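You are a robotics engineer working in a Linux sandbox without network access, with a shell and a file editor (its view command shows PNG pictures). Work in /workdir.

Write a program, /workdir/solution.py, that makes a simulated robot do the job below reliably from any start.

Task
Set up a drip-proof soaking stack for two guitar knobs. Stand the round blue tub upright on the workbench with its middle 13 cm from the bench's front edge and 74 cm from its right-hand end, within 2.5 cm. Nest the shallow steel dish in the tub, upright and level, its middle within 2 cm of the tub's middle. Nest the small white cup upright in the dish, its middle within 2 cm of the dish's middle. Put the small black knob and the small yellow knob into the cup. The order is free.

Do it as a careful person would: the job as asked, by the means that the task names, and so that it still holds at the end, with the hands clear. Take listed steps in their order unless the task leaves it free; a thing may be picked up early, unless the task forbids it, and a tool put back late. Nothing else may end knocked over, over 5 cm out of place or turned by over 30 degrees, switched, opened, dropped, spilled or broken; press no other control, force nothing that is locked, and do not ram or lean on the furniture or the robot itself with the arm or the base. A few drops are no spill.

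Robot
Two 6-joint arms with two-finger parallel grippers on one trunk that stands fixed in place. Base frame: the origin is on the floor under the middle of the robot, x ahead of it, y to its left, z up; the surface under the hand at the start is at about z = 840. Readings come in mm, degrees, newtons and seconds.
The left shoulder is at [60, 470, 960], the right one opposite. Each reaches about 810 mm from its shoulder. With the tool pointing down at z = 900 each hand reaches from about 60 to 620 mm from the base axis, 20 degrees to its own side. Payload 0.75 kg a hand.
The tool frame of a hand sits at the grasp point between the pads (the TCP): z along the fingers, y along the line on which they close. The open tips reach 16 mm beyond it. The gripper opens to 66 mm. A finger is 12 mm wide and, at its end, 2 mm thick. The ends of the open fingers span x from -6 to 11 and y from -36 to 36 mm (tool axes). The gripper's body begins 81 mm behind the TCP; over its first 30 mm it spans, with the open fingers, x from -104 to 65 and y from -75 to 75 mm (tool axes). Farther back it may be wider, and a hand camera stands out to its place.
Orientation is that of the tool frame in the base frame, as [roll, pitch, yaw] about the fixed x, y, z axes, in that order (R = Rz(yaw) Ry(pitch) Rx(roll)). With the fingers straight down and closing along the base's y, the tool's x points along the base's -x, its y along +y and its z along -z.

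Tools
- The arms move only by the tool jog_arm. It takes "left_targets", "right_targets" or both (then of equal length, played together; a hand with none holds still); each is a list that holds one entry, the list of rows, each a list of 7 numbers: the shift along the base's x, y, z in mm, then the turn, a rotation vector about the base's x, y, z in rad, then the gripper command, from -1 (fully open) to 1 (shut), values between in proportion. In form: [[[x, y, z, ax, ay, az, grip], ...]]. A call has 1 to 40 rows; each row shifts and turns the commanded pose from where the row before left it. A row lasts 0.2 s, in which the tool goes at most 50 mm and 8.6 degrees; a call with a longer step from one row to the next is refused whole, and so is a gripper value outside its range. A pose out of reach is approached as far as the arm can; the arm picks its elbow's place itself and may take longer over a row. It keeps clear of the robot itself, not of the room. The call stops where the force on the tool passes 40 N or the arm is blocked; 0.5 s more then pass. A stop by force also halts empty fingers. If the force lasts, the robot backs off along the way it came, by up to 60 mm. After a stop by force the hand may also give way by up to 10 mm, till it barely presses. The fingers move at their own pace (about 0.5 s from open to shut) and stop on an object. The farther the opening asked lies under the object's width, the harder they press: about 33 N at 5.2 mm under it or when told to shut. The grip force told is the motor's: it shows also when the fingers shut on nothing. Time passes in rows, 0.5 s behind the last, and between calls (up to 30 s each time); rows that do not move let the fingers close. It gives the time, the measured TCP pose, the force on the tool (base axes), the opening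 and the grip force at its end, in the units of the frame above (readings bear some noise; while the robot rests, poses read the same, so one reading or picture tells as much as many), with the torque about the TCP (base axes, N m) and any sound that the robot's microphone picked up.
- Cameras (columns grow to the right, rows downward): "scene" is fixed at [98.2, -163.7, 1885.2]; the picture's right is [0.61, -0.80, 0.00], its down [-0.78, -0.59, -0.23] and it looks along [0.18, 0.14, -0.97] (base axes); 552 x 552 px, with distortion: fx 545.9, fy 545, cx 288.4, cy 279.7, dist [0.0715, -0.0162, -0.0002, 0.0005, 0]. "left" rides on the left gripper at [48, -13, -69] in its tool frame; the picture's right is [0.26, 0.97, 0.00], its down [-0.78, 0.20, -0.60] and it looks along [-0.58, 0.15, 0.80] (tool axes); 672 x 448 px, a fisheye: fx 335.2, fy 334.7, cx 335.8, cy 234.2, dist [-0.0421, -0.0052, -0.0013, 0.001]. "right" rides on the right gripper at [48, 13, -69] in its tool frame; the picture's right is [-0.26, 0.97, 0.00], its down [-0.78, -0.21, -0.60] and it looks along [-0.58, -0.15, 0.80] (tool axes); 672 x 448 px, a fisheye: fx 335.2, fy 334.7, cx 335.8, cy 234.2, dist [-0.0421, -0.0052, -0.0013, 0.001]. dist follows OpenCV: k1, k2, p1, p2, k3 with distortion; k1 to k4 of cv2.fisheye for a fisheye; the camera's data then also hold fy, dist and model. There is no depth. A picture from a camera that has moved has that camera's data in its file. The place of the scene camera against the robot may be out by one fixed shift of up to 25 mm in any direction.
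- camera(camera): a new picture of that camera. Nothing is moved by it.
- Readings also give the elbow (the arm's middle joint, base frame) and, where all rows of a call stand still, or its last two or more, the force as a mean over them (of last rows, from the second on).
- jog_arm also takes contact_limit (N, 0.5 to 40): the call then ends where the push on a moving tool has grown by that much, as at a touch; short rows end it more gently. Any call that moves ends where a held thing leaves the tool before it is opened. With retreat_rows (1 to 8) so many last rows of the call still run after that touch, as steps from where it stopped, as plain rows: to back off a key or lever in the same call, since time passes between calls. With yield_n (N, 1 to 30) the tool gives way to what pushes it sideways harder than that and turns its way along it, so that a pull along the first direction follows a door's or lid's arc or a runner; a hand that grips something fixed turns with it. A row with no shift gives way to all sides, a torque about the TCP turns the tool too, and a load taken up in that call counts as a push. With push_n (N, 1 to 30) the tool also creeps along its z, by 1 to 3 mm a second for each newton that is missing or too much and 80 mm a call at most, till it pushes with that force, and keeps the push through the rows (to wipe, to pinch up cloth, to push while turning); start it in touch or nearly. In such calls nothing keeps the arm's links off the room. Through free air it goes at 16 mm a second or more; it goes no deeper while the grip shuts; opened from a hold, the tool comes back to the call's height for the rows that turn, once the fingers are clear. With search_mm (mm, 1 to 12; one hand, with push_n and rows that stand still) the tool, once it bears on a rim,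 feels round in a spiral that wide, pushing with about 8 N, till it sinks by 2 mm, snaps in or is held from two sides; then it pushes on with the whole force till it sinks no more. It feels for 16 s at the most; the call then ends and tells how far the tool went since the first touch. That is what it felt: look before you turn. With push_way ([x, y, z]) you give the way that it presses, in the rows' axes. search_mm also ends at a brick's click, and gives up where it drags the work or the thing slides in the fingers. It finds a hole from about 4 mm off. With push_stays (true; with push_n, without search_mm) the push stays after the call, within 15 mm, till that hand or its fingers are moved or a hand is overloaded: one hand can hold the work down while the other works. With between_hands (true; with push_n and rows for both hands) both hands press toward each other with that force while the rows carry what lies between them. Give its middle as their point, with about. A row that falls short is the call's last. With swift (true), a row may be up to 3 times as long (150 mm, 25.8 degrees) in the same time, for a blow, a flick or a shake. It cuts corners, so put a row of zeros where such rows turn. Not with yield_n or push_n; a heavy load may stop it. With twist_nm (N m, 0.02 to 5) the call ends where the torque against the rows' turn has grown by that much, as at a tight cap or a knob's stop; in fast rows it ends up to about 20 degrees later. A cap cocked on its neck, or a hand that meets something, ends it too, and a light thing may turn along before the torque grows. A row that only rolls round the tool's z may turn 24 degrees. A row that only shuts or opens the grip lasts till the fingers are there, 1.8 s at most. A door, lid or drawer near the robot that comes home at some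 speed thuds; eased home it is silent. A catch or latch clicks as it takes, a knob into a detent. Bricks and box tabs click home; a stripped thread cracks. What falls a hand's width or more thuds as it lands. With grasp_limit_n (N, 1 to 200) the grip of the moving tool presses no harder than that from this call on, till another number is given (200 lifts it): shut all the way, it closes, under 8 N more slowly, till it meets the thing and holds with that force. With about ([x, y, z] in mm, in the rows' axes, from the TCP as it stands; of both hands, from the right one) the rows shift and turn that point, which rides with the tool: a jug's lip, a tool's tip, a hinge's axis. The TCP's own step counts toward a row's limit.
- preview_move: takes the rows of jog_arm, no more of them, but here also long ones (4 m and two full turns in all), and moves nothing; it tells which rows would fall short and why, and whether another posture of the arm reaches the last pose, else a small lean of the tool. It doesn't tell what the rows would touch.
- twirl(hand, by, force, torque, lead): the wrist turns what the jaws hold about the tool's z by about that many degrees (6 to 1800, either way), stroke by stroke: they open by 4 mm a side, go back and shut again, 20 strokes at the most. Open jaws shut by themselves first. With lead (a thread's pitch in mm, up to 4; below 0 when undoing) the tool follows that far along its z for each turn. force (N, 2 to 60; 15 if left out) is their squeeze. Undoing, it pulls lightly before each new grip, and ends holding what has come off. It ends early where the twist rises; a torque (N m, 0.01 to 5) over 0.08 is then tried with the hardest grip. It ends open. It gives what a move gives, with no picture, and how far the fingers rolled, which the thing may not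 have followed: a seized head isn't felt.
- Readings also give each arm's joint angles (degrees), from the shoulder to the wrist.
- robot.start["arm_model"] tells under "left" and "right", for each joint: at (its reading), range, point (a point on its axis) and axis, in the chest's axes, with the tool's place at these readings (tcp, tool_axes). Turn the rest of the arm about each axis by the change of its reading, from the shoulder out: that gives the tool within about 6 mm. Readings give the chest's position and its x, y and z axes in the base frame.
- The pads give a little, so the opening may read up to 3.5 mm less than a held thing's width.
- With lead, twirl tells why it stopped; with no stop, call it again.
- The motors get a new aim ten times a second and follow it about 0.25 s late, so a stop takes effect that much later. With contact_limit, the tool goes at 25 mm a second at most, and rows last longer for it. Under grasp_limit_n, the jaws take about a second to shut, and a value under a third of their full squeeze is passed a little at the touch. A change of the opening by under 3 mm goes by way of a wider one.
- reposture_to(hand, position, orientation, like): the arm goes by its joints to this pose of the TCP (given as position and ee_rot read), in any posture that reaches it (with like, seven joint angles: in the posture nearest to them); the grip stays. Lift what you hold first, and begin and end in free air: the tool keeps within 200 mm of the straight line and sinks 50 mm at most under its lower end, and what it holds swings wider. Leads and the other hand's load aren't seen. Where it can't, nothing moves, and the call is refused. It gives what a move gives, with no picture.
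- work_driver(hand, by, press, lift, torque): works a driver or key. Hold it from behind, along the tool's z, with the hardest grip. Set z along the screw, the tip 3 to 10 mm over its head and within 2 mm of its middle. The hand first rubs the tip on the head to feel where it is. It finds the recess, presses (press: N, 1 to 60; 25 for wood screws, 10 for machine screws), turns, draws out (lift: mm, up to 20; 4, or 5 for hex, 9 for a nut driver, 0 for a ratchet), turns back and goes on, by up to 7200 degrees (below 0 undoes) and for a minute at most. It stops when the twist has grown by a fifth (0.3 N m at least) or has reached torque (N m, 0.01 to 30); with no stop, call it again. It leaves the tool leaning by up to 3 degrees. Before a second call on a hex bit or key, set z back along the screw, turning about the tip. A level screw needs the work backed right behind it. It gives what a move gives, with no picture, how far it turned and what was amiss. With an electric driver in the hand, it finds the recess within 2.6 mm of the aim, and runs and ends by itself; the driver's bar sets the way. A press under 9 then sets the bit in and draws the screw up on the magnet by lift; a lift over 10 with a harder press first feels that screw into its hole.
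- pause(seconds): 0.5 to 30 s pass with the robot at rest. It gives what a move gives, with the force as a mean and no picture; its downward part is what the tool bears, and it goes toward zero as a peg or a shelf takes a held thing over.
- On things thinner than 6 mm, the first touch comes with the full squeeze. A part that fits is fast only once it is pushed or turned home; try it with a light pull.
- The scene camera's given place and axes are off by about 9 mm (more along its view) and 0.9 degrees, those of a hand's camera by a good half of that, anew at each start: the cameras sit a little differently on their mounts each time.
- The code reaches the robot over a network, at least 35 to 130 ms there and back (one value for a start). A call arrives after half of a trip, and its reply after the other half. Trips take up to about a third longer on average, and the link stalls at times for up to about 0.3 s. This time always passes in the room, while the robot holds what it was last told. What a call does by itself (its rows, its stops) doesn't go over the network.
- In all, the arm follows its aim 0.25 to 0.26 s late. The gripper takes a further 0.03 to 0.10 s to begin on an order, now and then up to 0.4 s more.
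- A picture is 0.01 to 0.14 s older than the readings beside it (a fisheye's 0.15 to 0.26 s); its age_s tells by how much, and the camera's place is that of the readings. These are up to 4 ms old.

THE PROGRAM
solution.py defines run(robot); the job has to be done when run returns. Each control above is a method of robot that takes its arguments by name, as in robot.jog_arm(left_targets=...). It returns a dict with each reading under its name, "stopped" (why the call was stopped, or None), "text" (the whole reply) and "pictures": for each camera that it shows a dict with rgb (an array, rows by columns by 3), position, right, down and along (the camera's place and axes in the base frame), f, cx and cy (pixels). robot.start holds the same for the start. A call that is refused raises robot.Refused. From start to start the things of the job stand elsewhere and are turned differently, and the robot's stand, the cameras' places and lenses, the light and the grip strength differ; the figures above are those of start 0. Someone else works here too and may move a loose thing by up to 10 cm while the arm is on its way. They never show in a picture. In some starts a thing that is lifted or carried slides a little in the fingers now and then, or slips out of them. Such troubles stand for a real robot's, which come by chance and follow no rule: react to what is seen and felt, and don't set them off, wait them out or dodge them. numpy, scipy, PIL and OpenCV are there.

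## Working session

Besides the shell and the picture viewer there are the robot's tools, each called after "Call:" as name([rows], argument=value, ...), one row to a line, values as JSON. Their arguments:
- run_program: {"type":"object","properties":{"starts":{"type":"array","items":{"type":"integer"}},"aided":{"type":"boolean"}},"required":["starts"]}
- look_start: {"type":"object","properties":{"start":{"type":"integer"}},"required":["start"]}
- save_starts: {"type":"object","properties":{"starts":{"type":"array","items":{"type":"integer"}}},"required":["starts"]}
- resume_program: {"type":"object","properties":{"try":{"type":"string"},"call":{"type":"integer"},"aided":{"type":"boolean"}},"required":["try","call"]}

Start 0 reads:
t: 0.0
left_position: [397.1, 470.5, 1130.5]
left_ee_rot: [-179.8, -0.5, -180.0]
left_force: [0.4, 1.2, 0.7]
left_wrist_torque: [0.02, 0.01, 0.01]
left_finger_gap: 66.0
left_grasp_force: 0.1
left_joint angles: [-0.2, -2.4, 0.0, 79.3, 0.2, 103.7, -0.2]
left_elbow: [109.4, 468.3, 1260.7]
right_position: [368.3, -352.2, 1135.1]
right_ee_rot: [-179.9, -0.4, -179.8]
right_force: [0.5, 0.3, 0.1]
right_wrist_torque: [-0.02, -0.01, 0.0]
right_finger_gap: 66.0
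right_grasp_force: 0.1
right_joint angles: [20.9, -3.6, 0.0, 79.8, 0.0, 104.3, 20.6]
right_elbow: [98.4, -456.3, 1264.8]
chest position: [-0.0, -0.1, 960.0]
chest axes: [[1.0, -0.0002, 0.0], [0.0002, 1.0, 0.0], [0.0, 0.0, 1.0]]
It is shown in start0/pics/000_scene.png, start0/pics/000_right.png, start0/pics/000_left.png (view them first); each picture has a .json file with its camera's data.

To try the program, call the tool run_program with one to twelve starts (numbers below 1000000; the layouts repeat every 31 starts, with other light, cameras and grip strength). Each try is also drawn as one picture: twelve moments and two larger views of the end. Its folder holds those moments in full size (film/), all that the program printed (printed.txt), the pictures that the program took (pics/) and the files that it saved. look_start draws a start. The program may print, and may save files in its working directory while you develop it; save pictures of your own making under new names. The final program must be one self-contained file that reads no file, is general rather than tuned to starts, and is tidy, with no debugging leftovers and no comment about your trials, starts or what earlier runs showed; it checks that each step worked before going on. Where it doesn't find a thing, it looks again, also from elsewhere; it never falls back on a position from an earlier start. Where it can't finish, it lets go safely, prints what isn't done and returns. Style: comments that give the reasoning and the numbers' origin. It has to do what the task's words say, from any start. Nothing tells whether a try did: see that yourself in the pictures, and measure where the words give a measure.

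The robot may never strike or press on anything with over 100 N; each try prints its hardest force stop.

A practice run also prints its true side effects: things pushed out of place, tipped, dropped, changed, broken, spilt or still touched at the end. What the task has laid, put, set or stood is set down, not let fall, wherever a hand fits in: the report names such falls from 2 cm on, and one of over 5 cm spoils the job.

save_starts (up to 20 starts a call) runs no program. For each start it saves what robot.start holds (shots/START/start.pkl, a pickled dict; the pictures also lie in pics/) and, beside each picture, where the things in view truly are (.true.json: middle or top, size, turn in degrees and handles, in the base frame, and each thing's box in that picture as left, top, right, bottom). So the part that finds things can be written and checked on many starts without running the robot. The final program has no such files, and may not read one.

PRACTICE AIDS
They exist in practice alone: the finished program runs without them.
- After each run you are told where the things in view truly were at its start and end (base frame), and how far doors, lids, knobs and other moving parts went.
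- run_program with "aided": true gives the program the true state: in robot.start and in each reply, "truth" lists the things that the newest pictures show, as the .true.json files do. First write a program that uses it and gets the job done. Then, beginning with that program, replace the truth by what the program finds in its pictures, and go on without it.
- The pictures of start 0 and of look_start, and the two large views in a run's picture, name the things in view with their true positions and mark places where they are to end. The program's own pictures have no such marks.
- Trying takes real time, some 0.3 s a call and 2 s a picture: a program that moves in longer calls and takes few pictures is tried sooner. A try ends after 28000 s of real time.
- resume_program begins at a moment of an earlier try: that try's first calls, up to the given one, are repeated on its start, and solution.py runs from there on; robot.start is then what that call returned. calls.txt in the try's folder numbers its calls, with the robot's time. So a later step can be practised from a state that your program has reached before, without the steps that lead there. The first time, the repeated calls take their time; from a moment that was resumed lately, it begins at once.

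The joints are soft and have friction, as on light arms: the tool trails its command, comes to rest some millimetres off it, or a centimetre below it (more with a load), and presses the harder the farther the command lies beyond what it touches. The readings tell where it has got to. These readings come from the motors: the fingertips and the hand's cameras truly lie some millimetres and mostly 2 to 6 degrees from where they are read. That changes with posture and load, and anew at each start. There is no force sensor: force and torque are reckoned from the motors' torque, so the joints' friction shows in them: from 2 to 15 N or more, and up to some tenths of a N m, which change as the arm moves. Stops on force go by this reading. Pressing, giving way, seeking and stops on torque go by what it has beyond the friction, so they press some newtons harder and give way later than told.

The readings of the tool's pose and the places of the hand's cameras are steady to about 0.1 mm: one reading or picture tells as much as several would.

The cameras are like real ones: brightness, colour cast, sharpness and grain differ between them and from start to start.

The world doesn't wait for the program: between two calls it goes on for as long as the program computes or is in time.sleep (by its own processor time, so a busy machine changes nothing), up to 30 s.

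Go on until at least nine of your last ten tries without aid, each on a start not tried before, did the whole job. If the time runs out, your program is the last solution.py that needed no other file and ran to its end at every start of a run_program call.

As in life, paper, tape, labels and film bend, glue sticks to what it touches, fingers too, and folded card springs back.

```bash
cd /workdir; ls -laR . | head -60; nproc; python3 -c "import cv2, numpy, scipy; print(cv2.__version__, numpy.__version__, scipy.__version__)"; for f in start0/pics/*.json; do echo $f; cat $f; echo; done
```

```text
.:
total 16
drwxr-xr-x  4 agent agent 4096 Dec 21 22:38 .
drwxr-xr-x 22 root  root  4096 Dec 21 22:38 ..
drwxr-xr-x  2 agent agent 4096 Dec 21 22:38 pics
drwxr-xr-x  3 agent agent 4096 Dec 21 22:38 start0

./pics:
total 8
drwxr-xr-x 2 agent agent 4096 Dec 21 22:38 .
drwxr-xr-x 4 agent agent 4096 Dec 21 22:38 ..

./start0:
total 12
drwxr-xr-x 3 agent agent 4096 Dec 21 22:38 .
drwxr-xr-x 4 agent agent 4096 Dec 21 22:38 ..
drwxr-xr-x 2 agent agent 4096 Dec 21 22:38 pics

./start0/pics:
total 1272
drwxr-xr-x 2 agent agent   4096 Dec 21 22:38 .
drwxr-xr-x 3 agent agent   4096 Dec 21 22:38 ..
-rw-r--r-- 1 agent agent    271 Jan  1  1970 000_left.json
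-rw-r--r-- 1 agent agent 432326 Jan  1  1970 000_left.png
-rw-r--r-- 1 agent agent    276 Jan  1  1970 000_right.json
-rw-r--r-- 1 agent agent 391389 Jan  1  1970 000_right.png
-rw-r--r-- 1 agent agent    273 Jan  1  1970 000_scene.json
-rw-r--r-- 1 agent agent 453771 Jan  1  1970 000_scene.png
2
4.12.0 2.3.5 1.16.1
start0/pics/000_left.json
{"position": [350.2, 458.4, 1200.8], "right": [-0.2555, 0.9668, 0.0008], "down": [0.7807, 0.2059, 0.59], "along": [0.5703, 0.1514, -0.8074], "f": 335.2, "cx": 335.8, "cy": 234.2, "fy": 334.7, "dist": [-0.0421, -0.0052, -0.0013, 0.001], "model": "fisheye", "age_s": 0.256}
start0/pics/000_right.json
{"position": [320.6, -339.6, 1204.4], "right": [0.2528, 0.9675, -0.0025], "down": [0.7799, -0.2022, 0.5924], "along": [0.5727, -0.1517, -0.8056], "f": 335.2, "cx": 335.8, "cy": 234.2, "fy": 334.7, "dist": [-0.0421, -0.0052, -0.0013, 0.001], "model": "fisheye", "age_s": 0.223}
start0/pics/000_scene.json
{"position": [98.2, -163.7, 1885.2], "right": [0.6057, -0.7957, 0.0], "down": [-0.7751, -0.59, -0.2259], "along": [0.1798, 0.1368, -0.9741], "f": 545.9, "cx": 288.4, "cy": 279.7, "fy": 545.0, "dist": [0.0715, -0.0162, -0.0002, 0.0005, 0], "model": "radial", "age_s": 0.107}
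```

View /workdir/start0/pics/000_scene.png

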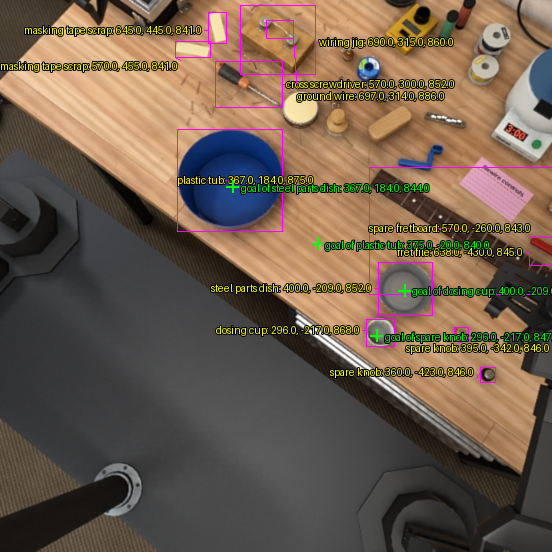

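View /workdir/start0/pics/000_right.png

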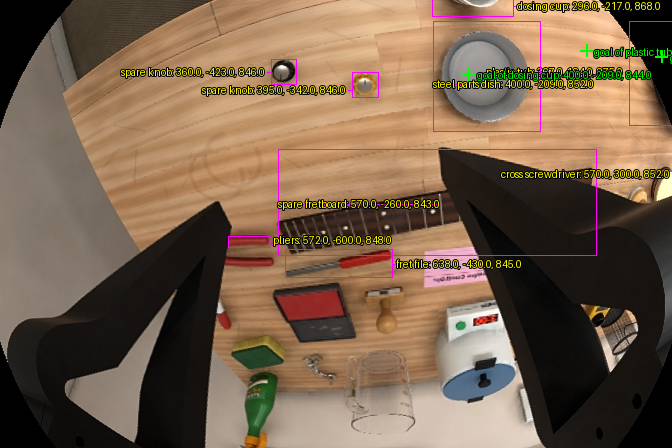

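View /workdir/start0/pics/000_left.png

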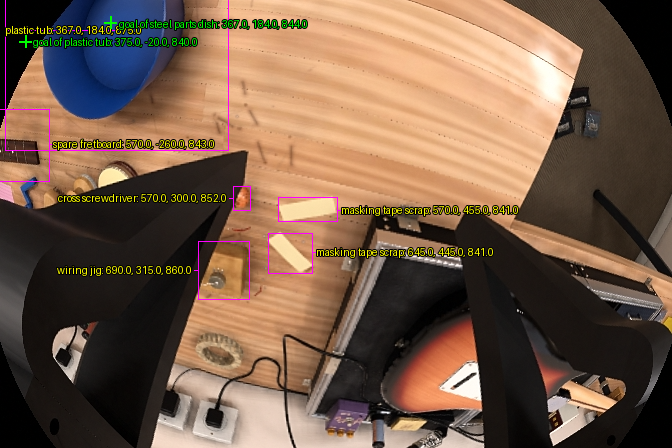

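Call:
save_starts(starts=[0,1,2,3,4,5,6,7,8,9,10,11,12,13,14,15,16,17,18,19])

```text
shots/0: start.pkl, pics/000_scene.true.json, pics/000_right.true.json, pics/000_left.true.json
shots/1: start.pkl, pics/000_scene.true.json, pics/000_right.true.json, pics/000_left.true.json
shots/2: start.pkl, pics/000_scene.true.json, pics/000_right.true.json, pics/000_left.true.json
shots/3: start.pkl, pics/000_scene.true.json, pics/000_right.true.json, pics/000_left.true.json
shots/4: start.pkl, pics/000_scene.true.json, pics/000_right.true.json, pics/000_left.true.json
shots/5: start.pkl, pics/000_scene.true.json, pics/000_right.true.json, pics/000_left.true.json
shots/6: start.pkl, pics/000_scene.true.json, pics/000_right.true.json, pics/000_left.true.json
shots/7: start.pkl, pics/000_scene.true.json, pics/000_right.true.json, pics/000_left.true.json
shots/8: start.pkl, pics/000_scene.true.json, pics/000_right.true.json, pics/000_left.true.json
shots/9: start.pkl, pics/000_scene.true.json, pics/000_right.true.json, pics/000_left.true.json
shots/10: start.pkl, pics/000_scene.true.json, pics/000_right.true.json, pics/000_left.true.json
shots/11: start.pkl, pics/000_scene.true.json, pics/000_right.true.json, pics/000_left.true.json
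shots/12: start.pkl, pics/000_scene.true.json, pics/000_right.true.json, pics/000_left.true.json
shots/13: start.pkl, pics/000_scene.true.json, pics/000_right.true.json, pics/000_left.true.json
shots/14: start.pkl, pics/000_scene.true.json, pics/000_right.true.json, pics/000_left.true.json
shots/15: start.pkl, pics/000_scene.true.json, pics/000_right.true.json, pics/000_left.true.json
shots/16: start.pkl, pics/000_scene.true.json, pics/000_right.true.json, pics/000_left.true.json
shots/17: start.pkl, pics/000_scene.true.json, pics/000_right.true.json, pics/000_left.true.json
shots/18: start.pkl, pics/000_scene.true.json, pics/000_right.true.json, pics/000_left.true.json
shots/19: start.pkl, pics/000_scene.true.json, pics/000_right.true.json, pics/000_left.true.json
```

```bash
cd /workdir; ls shots/0 shots/0/pics; cat shots/0/pics/000_scene.true.json; echo; python3 -c "
import pickle
s=pickle.load(open('shots/0/start.pkl','rb'))
for k,v in s.items():
    if k=='pictures':
        for c,p in v.items(): print(c,{a:(b if a!='rgb' else b.shape) for a,b in p.items()})
    else: print(k,repr(v))
"
```

```text
shots/0:
pics
start.pkl

shots/0/pics:
000_left.json
000_left.png
000_left.true.json
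000_right.json
000_right.png
000_right.true.json
000_scene.json
000_scene.png
000_scene.true.json
{"time_s": 0.0, "things": [{"name": "plastic tub", "centre": [367.0, 184.0, 875.0], "size": [200.0, 195.0, 71.0], "yaw": 10.0, "tilt": 0, "foot_top_z": [840.0, 911.0], "box": [177, 129, 282, 231]}, {"name": "workbench front edge", "top": [375.0, -20.0, 840.0], "size": [1400.0, 240.0], "yaw": -90.0}, {"name": "steel parts dish", "centre": [400.0, -209.0, 852.0], "size": [104.0, 101.0, 23.0], "yaw": 90.0, "tilt": 0, "foot_top_z": [840.0, 863.0], "box": [378, 262, 432, 315]}, {"name": "floor tub", "top": [367.0, 184.0, 844.0], "size": [125.0, 125.0], "yaw": 10.0}, {"name": "dosing cup", "centre": [296.0, -217.0, 868.0], "size": [50.0, 49.0, 55.0], "yaw": -165.0, "tilt": 0, "foot_top_z": [840.0, 895.0], "box": [366, 319, 394, 346]}, {"name": "parts dish", "top": [400.0, -209.0, 844.0], "size": [60.0, 60.0], "yaw": 90.0}, {"name": "spare knob", "centre": [395.0, -342.0, 846.0], "size": [22.0, 22.0, 13.0], "yaw": 71.0, "tilt": 0, "foot_top_z": [840.0, 853.0], "box": [454, 327, 468, 341]}, {"name": "spare knob", "centre": [360.0, -423.0, 846.0], "size": [22.0, 22.0, 13.0], "yaw": -113.0, "tilt": 0, "foot_top_z": [840.0, 853.0], "box": [480, 367, 495, 382]}, {"name": "masking tape scrap", "centre": [570.0, 455.0, 841.0], "corners": [[596.0, 428.0, 840.0], [566.0, 492.0, 840.0], [544.0, 482.0, 840.0], [574.0, 418.0, 840.0]], "top_z": 841.0, "box": [175, 41, 210, 57]}, {"name": "spare fretboard", "centre": [570.0, -260.0, 843.0], "size": [460.0, 56.0, 7.0], "yaw": -88.0, "tilt": 0, "foot_top_z": [840.0, 847.0], "box": [369, 167, 552, 294]}, {"name": "cross screwdriver", "centre": [570.0, 300.0, 852.0], "size": [163.0, 27.0, 25.0], "yaw": -86.0, "tilt": 0, "foot_top_z": [840.0, 865.0],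 "handles": [[567.0, 345.0, 852.0]], "box": [215, 61, 282, 107]}, {"name": "masking tape scrap", "centre": [645.0, 445.0, 841.0], "corners": [[677.0, 464.0, 840.0], [658.0, 479.0, 840.0], [613.0, 426.0, 840.0], [632.0, 410.0, 840.0]], "top_z": 842.0, "box": [208, 12, 226, 43]}, {"name": "fret file", "centre": [638.0, -430.0, 845.0], "size": [160.0, 16.0, 11.0], "yaw": -86.0, "tilt": 0, "foot_top_z": [840.0, 851.0], "box": [529, 237, 573, 265]}, {"name": "ground wire", "centre": [697.0, 314.0, 886.0], "moves": "turns", "axis": [-1.0, 0.0, 0.0], "pivot": [695.0, 350.0, 881.0], "now": 3.9, "shut_open": [0.0, 12.0], "box": [266, 20, 293, 38]}, {"name": "pliers", "centre": [572.0, -600.0, 848.0], "size": [173.0, 40.0, 16.0], "yaw": -100.0, "tilt": 1, "foot_top_z": [838.0, 857.0], "handles": [[587.0, -561.0, 847.0]]}, {"name": "wiring jig", "centre": [690.0, 315.0, 860.0], "size": [140.0, 80.0, 40.0], "yaw": -90.0, "tilt": 0, "foot_top_z": [840.0, 880.0], "box": [240, 5, 315, 74]}]}
stopped None
text 't: 0.0\nleft_position: [397.1, 470.5, 1130.5]\nleft_ee_rot: [-179.8, -0.5, -180.0]\nleft_force: [0.4, 1.2, 0.7]\nleft_wrist_torque: [0.02, 0.01, 0.01]\nleft_finger_gap: 66.0\nleft_grasp_force: 0.1\nleft_joint angles: [-0.2, -2.4, 0.0, 79.3, 0.2, 103.7, -0.2]\nleft_elbow: [109.4, 468.3, 1260.7]\nright_position: [368.3, -352.2, 1135.1]\nright_ee_rot: [-179.9, -0.4, -179.8]\nright_force: [0.5, 0.3, 0.1]\nright_wrist_torque: [-0.02, -0.01, 0.0]\nright_finger_gap: 66.0\nright_grasp_force: 0.1\nright_joint angles: [20.9, -3.6, 0.0, 79.8, 0.0, 104.3, 20.6]\nright_elbow: [98.4, -456.3, 1264.8]\nchest position: [-0.0, -0.1, 960.0]\nchest axes: [[1.0, -0.0002, 0.0], [0.0002, 1.0, 0.0], [0.0, 0.0, 1.0]]'
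t 0.0
left_position [397.1, 470.5, 1130.5]
left_ee_rot [-179.8, -0.5, -180.0]
left_force [0.4, 1.2, 0.7]
left_wrist_torque [0.02, 0.01, 0.01]
left_finger_gap 66.0
left_grasp_force 0.1
left_joint angles [-0.2, -2.4, 0.0, 79.3, 0.2, 103.7, -0.2]
left_elbow [109.4, 468.3, 1260.7]
right_position [368.3, -352.2, 1135.1]
right_ee_rot [-179.9, -0.4, -179.8]
right_force [0.5, 0.3, 0.1]
right_wrist_torque [-0.02, -0.01, 0.0]
right_finger_gap 66.0
right_grasp_force 0.1
right_joint angles [20.9, -3.6, 0.0, 79.8, 0.0, 104.3, 20.6]
right_elbow [98.4, -456.3, 1264.8]
chest position [-0.0, -0.1, 960.0]
chest axes [[1.0, -0.0002, 0.0], [0.0002, 1.0, 0.0], [0.0, 0.0, 1.0]]
scene {'position': array([  98.2, -163.7, 1885.2]), 'right': array([ 0.6057, -0.7957,  0.    ]), 'down': array([-0.7751, -0.59  , -0.2259]), 'along': array([ 0.1798,  0.1368, -0.9741]), 'f': 545.9, 'cx': 288.4, 'cy': 279.7, 'fy': 545.0, 'dist': array([ 0.0715, -0.0162, -0.0002,  0.0005,  0.    ]), 'model': 'radial', 'age_s': 0.107, 'rgb': (552, 552, 3)}
right {'position': array([ 320.6, -339.6, 1204.4]), 'right': array([ 0.2528,  0.9675, -0.0025]), 'down': array([ 0.7799, -0.2022,  0.5924]), 'along': array([ 0.5727, -0.1517, -0.8056]), 'f': 335.2, 'cx': 335.8, 'cy': 234.2, 'fy': 334.7, 'dist': array([-0.0421, -0.0052, -0.0013,  0.001 ]), 'model': 'fisheye', 'age_s': 0.223, 'rgb': (448, 672, 3)}
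left {'position': array([ 350.2,  458.4, 1200.8]), 'right': array([-2.555e-01,  9.668e-01,  8.000e-04]), 'down': array([0.7807, 0.2059, 0.59  ]), 'along': array([ 0.5703,  0.1514, -0.8074]), 'f': 335.2, 'cx': 335.8, 'cy': 234.2, 'fy': 334.7, 'dist': array([-0.0421, -0.0052, -0.0013,  0.001 ]), 'model': 'fisheye', 'age_s': 0.256, 'rgb': (448, 672, 3)}
arm_model {'left': {'at': [-0.19, -2.42, 0.0, 79.29, 0.15, 103.71, -0.2], 'range': [[-175.0, 175.0], [-104.0, 70.0], [0.0, 0.0], [2.0, 178.0], [-175.0, 175.0], [-105.0, 126.0], [-175.0, 175.0]], 'point': [[60.0, 470.0, -48.0], [60.0, 470.0, 0.0], [60.0, 470.0, 0.0], [106.8, 470.2, 302.2], [301.6, 470.8, 347.7], [399.0, 471.1, 370.4], [397.9, 470.9, 265.6]], 'axis': [[0.0, 0.0, -1.0], [-0.0034, 1.0, 0.0], [0.0, 0.0, 0.0], [-0.0034, 1.0, 0.0], [-0.9739, -0.0033, -0.2271], [-0.0028, 1.0, -0.0026], [0.0102, 0.0026, 0.9999]], 'slides': [False, False, False, False, False, False, False], 'tcp': [397.0, 470.6, 170.6], 'tool_axes': [[-1.0, 0.0, 0.0094], [0.0, 1.0, -0.0026], [-0.0094, -0.0026, -1.0]]}, 'right': {'at': [20.89, -3.64, 0.0, 79.8, 0.02, 104.29, 20.64], 'range': [[-175.0, 175.0], [-104.0, 70.0], [0.0, 0.0], [2.0, 178.0], [-175.0, 175.0], [-105.0, 126.0], [-175.0, 175.0]], 'point': [[60.0, -470.0, -48.1], [60.0, -470.0, 0.0], [60.0, -470.0, 0.0], [97.7, -455.6, 303.2], [279.2, -386.4, 351.0], [369.9, -351.7, 375.0], [369.1, -352.0, 270.2]], 'axis': [[0.0, 0.0, 1.0], [-0.3565, 0.9343, 0.0], [0.0, 0.0, 0.0], [-0.3565, 0.9343, 0.0], [0.9071, 0.3462, 0.2393], [-0.3566, 0.9343, 0.0003], [-0.0073, -0.0024, -1.0]], 'slides': [False, False, False, False, False, False, False], 'tcp': [368.5, -352.2, 175.2], 'tool_axes': [[-1.0, -0.0035, 0.0065], [-0.0036, 1.0, -0.0024], [-0.0065, -0.0024, -1.0]]}}
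```

```bash
cd /workdir; mkdir -p dev; cat > dev/summ.py <<'E'
import pickle,json,sys,glob,numpy as np
for i in sorted(int(p.split('/')[-1]) for p in glob.glob('shots/*')):
    s=pickle.load(open(f'shots/{i}/start.pkl','rb'))
    th={}
    for c in ('scene','right','left'):
        for t in json.load(open(f'shots/{i}/pics/000_{c}.true.json'))['things']:
            key=(t['name'],tuple(t.get('centre',t.get('top',[]))))
            th.setdefault(key,(t,[]))[1].append(c[0]+('' if 'box' in t else '?'))
    print('---',i,'L',s['left_position'],'R',s['right_position'],'cam',s['pictures']['scene']['position'],s['pictures']['scene']['along'],s['pictures']['scene']['f'],s['pictures']['scene']['rgb'].shape,s['pictures']['left']['rgb'].shape, s['chest position'])
    for (n,c),(t,cs) in th.items():
        if n in('plastic tub','workbench front edge','steel parts dish','dosing cup','spare knob'):
            print('   ',n,c,t.get('size'),t.get('yaw'),t.get('tilt'),t.get('foot_top_z'),cs)
E
python3 dev/summ.py
```

```text
--- 0 L [397.1, 470.5, 1130.5] R [368.3, -352.2, 1135.1] cam [  98.2 -163.7 1885.2] [ 0.1798  0.1368 -0.9741] 545.9 (552, 552, 3) (448, 672, 3) [-0.0, -0.1, 960.0]
    plastic tub (367.0, 184.0, 875.0) [200.0, 195.0, 71.0] 10.0 0 [840.0, 911.0] ['s', 'r', 'l']
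    workbench front edge (375.0, -20.0, 840.0) [1400.0, 240.0] -90.0 None None ['s?', 'r?', 'l?']
    steel parts dish (400.0, -209.0, 852.0) [104.0, 101.0, 23.0] 90.0 0 [840.0, 863.0] ['s', 'r', 'l?']
    dosing cup (296.0, -217.0, 868.0) [50.0, 49.0, 55.0] -165.0 0 [840.0, 895.0] ['s', 'r', 'l?']
    spare knob (395.0, -342.0, 846.0) [22.0, 22.0, 13.0] 71.0 0 [840.0, 853.0] ['s', 'r', 'l?']
    spare knob (360.0, -423.0, 846.0) [22.0, 22.0, 13.0] -113.0 0 [840.0, 853.0] ['s', 'r', 'l?']
--- 1 L [290.0, 17.5, 1079.6] R [312.8, -278.4, 1145.8] cam [-154.6  150.4 2162.7] [ 0.3308 -0.1087 -0.9374] 755.2 (552, 552, 3) (448, 672, 3) [-0.0, 0.0, 959.9]
    plastic tub (367.0, 304.0, 875.0) [200.0, 195.0, 71.0] -77.0 0 [840.0, 911.0] ['s', 'r', 'l']
    workbench front edge (325.0, -20.0, 840.0) [1400.0, 240.0] -90.0 None None ['s?', 'r?', 'l?']
    steel parts dish (364.0, -211.0, 852.0) [104.0, 101.0, 23.0] 0.0 0 [840.0, 863.0] ['s', 'r', 'l']
    dosing cup (248.0, -249.0, 868.0) [50.0, 49.0, 55.0] 172.0 0 [840.0, 895.0] ['s', 'r', 'l']
    spare knob (279.0, -191.0, 846.0) [22.0, 22.0, 13.0] -28.0 0 [840.0, 853.0] ['s', 'r', 'l']
    spare knob (370.0, -370.0, 846.0) [22.0, 22.0, 13.0] -74.0 0 [840.0, 853.0] ['s', 'r', 'l']
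--- 2 L [283.1, 66.3, 1109.0] R [306.5, -177.6, 1122.9] cam [ 525.4 -584.4 1581.8] [-0.3573  0.6047 -0.7118] 525.9 (552, 552, 3) (448, 672, 3) [-0.1, -0.0, 960.2]
    plastic tub (362.0, 387.0, 875.0) [200.0, 195.0, 71.0] -84.0 0 [840.0, 911.0] ['s', 'r', 'l']
    workbench front edge (375.0, 30.0, 840.0) [1400.0, 240.0] -90.0 None None ['s?', 'r?', 'l?']
    steel parts dish (443.0, -177.0, 852.0) [104.0, 101.0, 23.0] -123.0 0 [840.0, 863.0] ['s', 'r', 'l']
    dosing cup (279.0, -256.0, 868.0) [50.0, 49.0, 55.0] 79.0 0 [840.0, 895.0] ['s', 'r', 'l']
    spare knob (416.0, -302.0, 846.0) [22.0, 22.0, 13.0] 157.0 0 [840.0, 853.0] ['s', 'r', 'l']
    spare knob (310.0, -362.0, 846.0) [22.0, 22.0, 13.0] -157.0 0 [840.0, 853.0] ['s', 'r', 'l']
--- 3 L [396.7, 470.5, 1098.8] R [324.8, -263.5, 1104.0] cam [ 805.8 -537.2 1446.5] [-0.6128  0.5432 -0.574 ] 465.4 (552, 552, 3) (448, 672, 3) [-0.0, 0.0, 960.1]
    plastic tub (300.0, 260.0, 875.0) [200.0, 195.0, 71.0] 86.0 0 [840.0, 911.0] ['s', 'r', 'l']
    workbench front edge (325.0, -20.0, 840.0) [1400.0, 240.0] -90.0 None None ['s?', 'r?', 'l?']
    steel parts dish (356.0, -241.0, 852.0) [104.0, 101.0, 23.0] -90.0 0 [840.0, 863.0] ['s', 'r', 'l?']
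    dosing cup (245.0, -253.0, 868.0) [50.0, 49.0, 55.0] -91.0 0 [840.0, 895.0] ['s', 'r', 'l?']
    spare knob (454.0, -309.0, 846.0) [22.0, 22.0, 13.0] -94.0 0 [840.0, 853.0] ['s', 'r', 'l?']
    spare knob (248.0, -420.0, 846.0) [22.0, 22.0, 13.0] 71.0 0 [840.0, 853.0] ['s', 'r', 'l?']
--- 4 L [290.4, 13.9, 1083.0] R [330.7, -256.3, 1082.5] cam [ 733.   569.7 1456.8] [-0.5917 -0.5505 -0.589 ] 566.3 (552, 552, 3) (448, 672, 3) [0.1, 0.2, 960.0]
    plastic tub (366.0, 292.0, 875.0) [200.0, 195.0, 71.0] 82.0 0 [840.0, 911.0] ['s', 'r', 'l']
    workbench front edge (325.0, -20.0, 840.0) [1400.0, 240.0] -90.0 None None ['s?', 'r?', 'l?']
    steel parts dish (354.0, -240.0, 852.0) [104.0, 101.0, 23.0] 91.0 0 [840.0, 863.0] ['s', 'r', 'l']
    dosing cup (260.0, -178.0, 868.0) [50.0, 49.0, 55.0] 178.0 0 [840.0, 895.0] ['s', 'r', 'l']
    spare knob (282.0, -429.0, 846.0) [22.0, 22.0, 13.0] -37.0 0 [840.0, 853.0] ['s', 'r', 'l']
    spare knob (274.0, -254.0, 846.0) [22.0, 22.0, 13.0] -92.0 0 [840.0, 853.0] ['s', 'r', 'l']
--- 5 L [288.0, 35.3, 1080.3] R [354.4, -280.2, 1107.3] cam [ 716.8  -49.7 2178.2] [-0.3329  0.0198 -0.9428] 650.8 (552, 552, 3) (448, 672, 3) [-0.1, 0.0, 959.9]
    plastic tub (368.0, 330.0, 875.0) [200.0, 195.0, 71.0] 174.0 0 [840.0, 911.0] ['s', 'r?', 'l']
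    workbench front edge (375.0, -20.0, 840.0) [1400.0, 240.0] -90.0 None None ['s?', 'r?', 'l?']
    steel parts dish (426.0, -238.0, 852.0) [104.0, 101.0, 23.0] 12.0 0 [840.0, 863.0] ['s', 'r', 'l']
    dosing cup (319.0, -194.0, 868.0) [50.0, 49.0, 55.0] -26.0 0 [840.0, 895.0] ['s', 'r', 'l']
    spare knob (500.0, -338.0, 846.0) [22.0, 22.0, 13.0] 122.0 0 [840.0, 853.0] ['s', 'r', 'l']
    spare knob (335.0, -405.0, 846.0) [22.0, 22.0, 13.0] -15.0 0 [840.0, 853.0] ['s', 'r', 'l']
--- 6 L [274.1, 94.6, 1081.7] R [262.5, -123.7, 1081.6] cam [ 502.6 -249.  2192.1] [-0.1734  0.1833 -0.9676] 741.1 (552, 552, 3) (448, 672, 3) [-0.1, -0.3, 960.2]
    plastic tub (375.0, 376.0, 875.0) [200.0, 195.0, 71.0] 82.0 0 [840.0, 911.0] ['s', 'r', 'l']
    workbench front edge (375.0, 30.0, 840.0) [1400.0, 240.0] -90.0 None None ['s?', 'r?', 'l?']
    steel parts dish (444.0, -180.0, 852.0) [104.0, 101.0, 23.0] 76.0 0 [840.0, 863.0] ['s', 'r', 'l']
    dosing cup (291.0, -127.0, 868.0) [50.0, 49.0, 55.0] -123.0 0 [840.0, 895.0] ['s', 'r', 'l']
    spare knob (390.0, -331.0, 846.0) [22.0, 22.0, 13.0] -46.0 0 [840.0, 853.0] ['s', 'r?', 'l']
    spare knob (334.0, -315.0, 846.0) [22.0, 22.0, 13.0] 100.0 0 [840.0, 853.0] ['s', 'r', 'l']
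--- 7 L [397.3, 470.1, 1120.0] R [291.2, -335.8, 1124.1] cam [ 712.7 -536.3 1642.5] [-0.5552  0.4262 -0.7142] 582.7 (552, 552, 3) (448, 672, 3) [0.0, -0.2, 960.0]
    plastic tub (287.0, 221.0, 875.0) [200.0, 195.0, 71.0] 178.0 0 [840.0, 911.0] ['s', 'r', 'l']
    workbench front edge (325.0, -70.0, 840.0) [1400.0, 240.0] -90.0 None None ['s?', 'r?', 'l?']
    steel parts dish (385.0, -261.0, 852.0) [104.0, 101.0, 23.0] 161.0 0 [840.0, 863.0] ['s', 'r', 'l?']
    dosing cup (232.0, -270.0, 868.0) [50.0, 49.0, 55.0] -78.0 0 [840.0, 895.0] ['s', 'r', 'l?']
    spare knob (254.0, -495.0, 846.0) [22.0, 22.0, 13.0] -158.0 0 [840.0, 853.0] ['s', 'r', 'l?']
    spare knob (221.0, -448.0, 846.0) [22.0, 22.0, 13.0] -94.0 0 [840.0, 853.0] ['s', 'r', 'l?']
--- 8 L [278.9, 80.3, 1080.7] R [389.6, -299.8, 1082.0] cam [ 891.3  -45.3 1598.9] [-0.6807  0.0677 -0.7294] 502.5 (552, 552, 3) (448, 672, 3) [-0.1, -0.3, 960.0]
    plastic tub (330.0, 331.0, 875.0) [200.0, 195.0, 71.0] 83.0 0 [840.0, 911.0] ['s', 'r?', 'l']
    workbench front edge (375.0, 30.0, 840.0) [1400.0, 240.0] -90.0 None None ['s?', 'r?', 'l?']
    steel parts dish (416.0, -212.0, 852.0) [104.0, 101.0, 23.0] 34.0 0 [840.0, 863.0] ['s', 'r', 'l']
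    dosing cup (297.0, -198.0, 868.0) [50.0, 49.0, 55.0] 2.0 0 [840.0, 895.0] ['s', 'r', 'l']
    spare knob (395.0, -320.0, 846.0) [22.0, 22.0, 13.0] -97.0 0 [840.0, 853.0] ['s', 'r', 'l']
    spare knob (264.0, -317.0, 846.0) [22.0, 22.0, 13.0] 86.0 0 [840.0, 853.0] ['s', 'r', 'l']
--- 9 L [396.1, 469.1, 1077.4] R [362.8, -410.7, 1083.0] cam [  34.  -244.4 1840.1] [ 0.2702  0.2022 -0.9413] 535.2 (552, 552, 3) (448, 672, 3) [-0.1, 0.0, 960.0]
    plastic tub (362.0, 134.0, 875.0) [200.0, 195.0, 71.0] 8.0 0 [840.0, 911.0] ['s', 'r', 'l']
    workbench front edge (325.0, -70.0, 840.0) [1400.0, 240.0] -90.0 None None ['s?', 'r?', 'l?']
    steel parts dish (399.0, -281.0, 852.0) [104.0, 101.0, 23.0] 178.0 0 [840.0, 863.0] ['s', 'r', 'l?']
    dosing cup (280.0, -286.0, 868.0) [50.0, 49.0, 55.0] -12.0 0 [840.0, 895.0] ['s', 'r', 'l?']
    spare knob (222.0, -277.0, 846.0) [22.0, 22.0, 13.0] 56.0 0 [840.0, 853.0] ['s', 'r', 'l?']
    spare knob (347.0, -362.0, 846.0) [22.0, 22.0, 13.0] -126.0 0 [840.0, 853.0] ['s', 'r', 'l?']
--- 10 L [300.5, 469.8, 1158.0] R [285.1, -305.8, 1184.6] cam [ 467.5  -54.1 1897.3] [-0.2413  0.0041 -0.9704] 526.8 (552, 552, 3) (448, 672, 3) [0.1, -0.1, 960.0]
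    plastic tub (385.0, 196.0, 875.0) [200.0, 195.0, 71.0] 179.0 0 [840.0, 911.0] ['s', 'r', 'l']
    workbench front edge (325.0, -20.0, 840.0) [1400.0, 240.0] -90.0 None None ['s?', 'r?', 'l?']
    steel parts dish (408.0, -200.0, 852.0) [104.0, 101.0, 23.0] -168.0 0 [840.0, 863.0] ['s', 'r', 'l?']
    dosing cup (271.0, -318.0, 868.0) [50.0, 49.0, 55.0] -109.0 0 [840.0, 895.0] ['s', 'r', 'l?']
    spare knob (445.0, -372.0, 846.0) [22.0, 22.0, 13.0] 15.0 0 [840.0, 853.0] ['s', 'r', 'l?']
    spare knob (248.0, -410.0, 846.0) [22.0, 22.0, 13.0] -30.0 0 [840.0, 853.0] ['s', 'r', 'l?']
--- 11 L [290.0, 19.2, 1080.8] R [341.5, -353.7, 1155.0] cam [ 464.3  -37.5 2225.5] [-0.1804  0.0194 -0.9834] 716.9 (552, 552, 3) (448, 672, 3) [0.1, -0.1, 960.0]
    plastic tub (299.0, 268.0, 875.0) [200.0, 195.0, 71.0] 9.0 0 [840.0, 911.0] ['s', 'r', 'l']
    workbench front edge (325.0, -20.0, 840.0) [1400.0, 240.0] -90.0 None None ['s?', 'r?', 'l?']
    steel parts dish (399.0, -299.0, 852.0) [104.0, 101.0, 23.0] 10.0 0 [840.0, 863.0] ['s', 'r', 'l']
    dosing cup (272.0, -223.0, 868.0) [50.0, 49.0, 55.0] 119.0 0 [840.0, 895.0] ['s', 'r', 'l']
    spare knob (379.0, -397.0, 846.0) [22.0, 22.0, 13.0] -74.0 0 [840.0, 853.0] ['s', 'r', 'l']
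    spare knob (233.0, -364.0, 846.0) [22.0, 22.0, 13.0] -14.0 0 [840.0, 853.0] ['s', 'r', 'l']
--- 12 L [396.2, 470.6, 1078.9] R [293.4, -338.4, 1083.6] cam [ 543.3  285.8 2220. ] [-0.25   -0.2414 -0.9377] 747.6 (552, 552, 3) (448, 672, 3) [-0.1, 0.1, 959.9]
    plastic tub (346.0, 245.0, 875.0) [200.0, 195.0, 71.0] -166.0 0 [840.0, 911.0] ['s', 'r', 'l']
    workbench front edge (325.0, -20.0, 840.0) [1400.0, 240.0] -90.0 None None ['s?', 'r?', 'l?']
    steel parts dish (390.0, -229.0, 852.0) [104.0, 101.0, 23.0] 122.0 0 [840.0, 863.0] ['s', 'r', 'l?']
    dosing cup (276.0, -228.0, 868.0) [50.0, 49.0, 55.0] 100.0 0 [840.0, 895.0] ['s', 'r', 'l?']
    spare knob (350.0, -419.0, 846.0) [22.0, 22.0, 13.0] -140.0 0 [840.0, 853.0] ['s', 'r', 'l?']
    spare knob (237.0, -323.0, 846.0) [22.0, 22.0, 13.0] 168.0 0 [840.0, 853.0] ['s', 'r', 'l?']
--- 13 L [288.1, 35.7, 1080.1] R [289.5, -302.8, 1168.5] cam [ 338.8  -39.9 2194.1] [-0.1063  0.0201 -0.9941] 756.6 (552, 552, 3) (448, 672, 3) [0.0, 0.1, 960.1]
    plastic tub (315.0, 261.0, 875.0) [200.0, 195.0, 71.0] 176.0 0 [840.0, 911.0] ['s', 'r', 'l']
    workbench front edge (325.0, 30.0, 840.0) [1400.0, 240.0] -90.0 None None ['s?', 'r?', 'l?']
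    steel parts dish (384.0, -154.0, 852.0) [104.0, 101.0, 23.0] 95.0 0 [840.0, 863.0] ['s', 'r', 'l']
    dosing cup (246.0, -290.0, 868.0) [50.0, 49.0, 55.0] 105.0 0 [840.0, 895.0] ['s', 'r', 'l']
    spare knob (225.0, -375.0, 846.0) [22.0, 22.0, 13.0] 90.0 0 [840.0, 853.0] ['s', 'r', 'l?']
    spare knob (320.0, -239.0, 846.0) [22.0, 22.0, 13.0] 122.0 0 [840.0, 853.0] ['s', 'r', 'l']
--- 14 L [396.4, 470.9, 1109.8] R [330.1, -339.5, 1115.0] cam [ -81.3  -20.3 2208.3] [ 0.2868  0.0491 -0.9567] 674.2 (552, 552, 3) (448, 672, 3) [-0.2, 0.1, 959.8]
    plastic tub (351.0, 281.0, 875.0) [200.0, 195.0, 71.0] 171.0 0 [840.0, 911.0] ['s', 'r', 'l']
    workbench front edge (375.0, -20.0, 840.0) [1400.0, 240.0] -90.0 None None ['s?', 'r?', 'l?']
    steel parts dish (454.0, -267.0, 852.0) [104.0, 101.0, 23.0] 90.0 0 [840.0, 863.0] ['s', 'r', 'l?']
    dosing cup (334.0, -244.0, 868.0) [50.0, 49.0, 55.0] 112.0 0 [840.0, 895.0] ['s', 'r', 'l?']
    spare knob (371.0, -400.0, 846.0) [22.0, 22.0, 13.0] -113.0 0 [840.0, 853.0] ['s', 'r', 'l?']
    spare knob (336.0, -343.0, 846.0) [22.0, 22.0, 13.0] 91.0 0 [840.0, 853.0] ['s', 'r', 'l?']
--- 15 L [272.3, 99.4, 1104.7] R [350.5, -229.0, 1082.0] cam [  74.1   52.5 2223.6] [ 0.0793  0.0168 -0.9967] 759.9 (552, 552, 3) (448, 672, 3) [0.0, 0.0, 960.0]
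    plastic tub (303.0, 331.0, 875.0) [200.0, 195.0, 71.0] 88.0 0 [840.0, 911.0] ['s', 'r?', 'l']
    workbench front edge (325.0, 30.0, 840.0) [1400.0, 240.0] -90.0 None None ['s?', 'r?', 'l?']
    steel parts dish (363.0, -168.0, 852.0) [104.0, 101.0, 23.0] 77.0 0 [840.0, 863.0] ['s', 'r', 'l']
    dosing cup (240.0, -202.0, 868.0) [50.0, 49.0, 55.0] -13.0 0 [840.0, 895.0] ['s', 'r', 'l']
    spare knob (388.0, -270.0, 846.0) [22.0, 22.0, 13.0] 6.0 0 [840.0, 853.0] ['s', 'r', 'l']
    spare knob (233.0, -137.0, 846.0) [22.0, 22.0, 13.0] 41.0 0 [840.0, 853.0] ['s', 'r', 'l']
--- 16 L [397.2, 470.8, 1138.9] R [303.7, -356.6, 1143.8] cam [ 556.8  161.7 1865.7] [-0.3931 -0.2071 -0.8959] 537.3 (552, 552, 3) (448, 672, 3) [0.1, 0.0, 960.0]
    plastic tub (274.0, 189.0, 875.0) [200.0, 195.0, 71.0] -87.0 0 [840.0, 911.0] ['s', 'r', 'l']
    workbench front edge (325.0, -20.0, 840.0) [1400.0, 240.0] -90.0 None None ['s?', 'r?', 'l?']
    steel parts dish (398.0, -212.0, 852.0) [104.0, 101.0, 23.0] 159.0 0 [840.0, 863.0] ['s', 'r', 'l?']
    dosing cup (233.0, -175.0, 868.0) [50.0, 49.0, 55.0] 143.0 0 [840.0, 895.0] ['s', 'r', 'l?']
    spare knob (293.0, -430.0, 846.0) [22.0, 22.0, 13.0] -45.0 0 [840.0, 853.0] ['s', 'r', 'l?']
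    spare knob (403.0, -305.0, 846.0) [22.0, 22.0, 13.0] 8.0 0 [840.0, 853.0] ['s', 'r', 'l?']
--- 17 L [300.6, 469.8, 1158.3] R [305.8, -285.3, 1162.3] cam [ 131.2  456.6 2172.1] [ 0.1166 -0.3801 -0.9176] 759.9 (552, 552, 3) (448, 672, 3) [0.0, 0.0, 960.1]
    plastic tub (419.0, 235.0, 875.0) [200.0, 195.0, 71.0] 170.0 0 [840.0, 911.0] ['s', 'r', 'l']
    workbench front edge (375.0, -20.0, 840.0) [1400.0, 240.0] -90.0 None None ['s?', 'r?', 'l?']
    steel parts dish (434.0, -245.0, 852.0) [104.0, 101.0, 23.0] 144.0 0 [840.0, 863.0] ['s', 'r', 'l']
    dosing cup (315.0, -251.0, 868.0) [50.0, 49.0, 55.0] -177.0 0 [840.0, 895.0] ['s', 'r', 'l?']
    spare knob (444.0, -340.0, 846.0) [22.0, 22.0, 13.0] 180.0 0 [840.0, 853.0] ['s', 'r', 'l?']
    spare knob (308.0, -348.0, 846.0) [22.0, 22.0, 13.0] 145.0 0 [840.0, 853.0] ['s', 'r', 'l?']
--- 18 L [396.2, 469.6, 1113.1] R [288.2, -338.1, 1117.4] cam [ 170.2  184.6 1922.8] [ 0.0046 -0.2184 -0.9758] 606.1 (552, 552, 3) (448, 672, 3) [0.0, 0.0, 960.0]
    plastic tub (304.0, 149.0, 875.0) [200.0, 195.0, 71.0] 2.0 0 [840.0, 911.0] ['s', 'r', 'l']
    workbench front edge (325.0, -70.0, 840.0) [1400.0, 240.0] -90.0 None None ['s?', 'r?', 'l?']
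    steel parts dish (404.0, -296.0, 852.0) [104.0, 101.0, 23.0] -95.0 0 [840.0, 863.0] ['s', 'r', 'l?']
    dosing cup (230.0, -226.0, 868.0) [50.0, 49.0, 55.0] -69.0 0 [840.0, 895.0] ['s', 'r', 'l?']
    spare knob (310.0, -410.0, 846.0) [22.0, 22.0, 13.0] -46.0 0 [840.0, 853.0] ['s', 'r', 'l?']
    spare knob (249.0, -475.0, 846.0) [22.0, 22.0, 13.0] -61.0 0 [840.0, 853.0] ['s', 'r', 'l?']
--- 19 L [300.7, 469.7, 1158.0] R [285.7, -305.2, 1191.3] cam [ 747.9 -553.1 2012.6] [-0.4101  0.4036 -0.8179] 736.6 (552, 552, 3) (448, 672, 3) [0.2, -0.0, 960.0]
    plastic tub (343.0, 285.0, 875.0) [200.0, 195.0, 71.0] 10.0 0 [840.0, 911.0] ['s', 'r', 'l']
    workbench front edge (325.0, -20.0, 840.0) [1400.0, 240.0] -90.0 None None ['s?', 'r?', 'l?']
    steel parts dish (391.0, -244.0, 852.0) [104.0, 101.0, 23.0] 32.0 0 [840.0, 863.0] ['s', 'r', 'l?']
    dosing cup (273.0, -208.0, 868.0) [50.0, 49.0, 55.0] -164.0 0 [840.0, 895.0] ['s', 'r', 'l?']
    spare knob (309.0, -405.0, 846.0) [22.0, 22.0, 13.0] 159.0 0 [840.0, 853.0] ['s', 'r', 'l?']
    spare knob (254.0, -421.0, 846.0) [22.0, 22.0, 13.0] -112.0 0 [840.0, 853.0] ['s', 'r', 'l?']
```

```bash
cd /workdir; cat > dev/mont.py <<'E'
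import pickle,sys,numpy as np,cv2
cam=sys.argv[1]; ids=[int(a) for a in sys.argv[3:]]
ims=[]
for i in ids:
    s=pickle.load(open(f'shots/{i}/start.pkl','rb'))
    im=np.ascontiguousarray(s['pictures'][cam]['rgb'][:,:,::-1]).copy()
    cv2.putText(im,str(i),(5,25),0,0.9,(0,255,0),2)
    ims.append(im)
n=3
while len(ims)%n: ims.append(np.zeros_like(ims[0]))
H=max(i.shape[0] for i in ims);W=max(i.shape[1] for i in ims)
ims=[np.pad(i,((0,H-i.shape[0]),(0,W-i.shape[1]),(0,0))) for i in ims]
cv2.imwrite(sys.argv[2],np.vstack([np.hstack(ims[k:k+n]) for k in range(0,len(ims),n)]))
E
python3 dev/mont.py scene dev/m1.png 0 1 2 3 4 5 6 7 8;python3 dev/mont.py scene dev/m2.png 9 10 11 12 13 14 15 16 17
```

```text
(no output)
```

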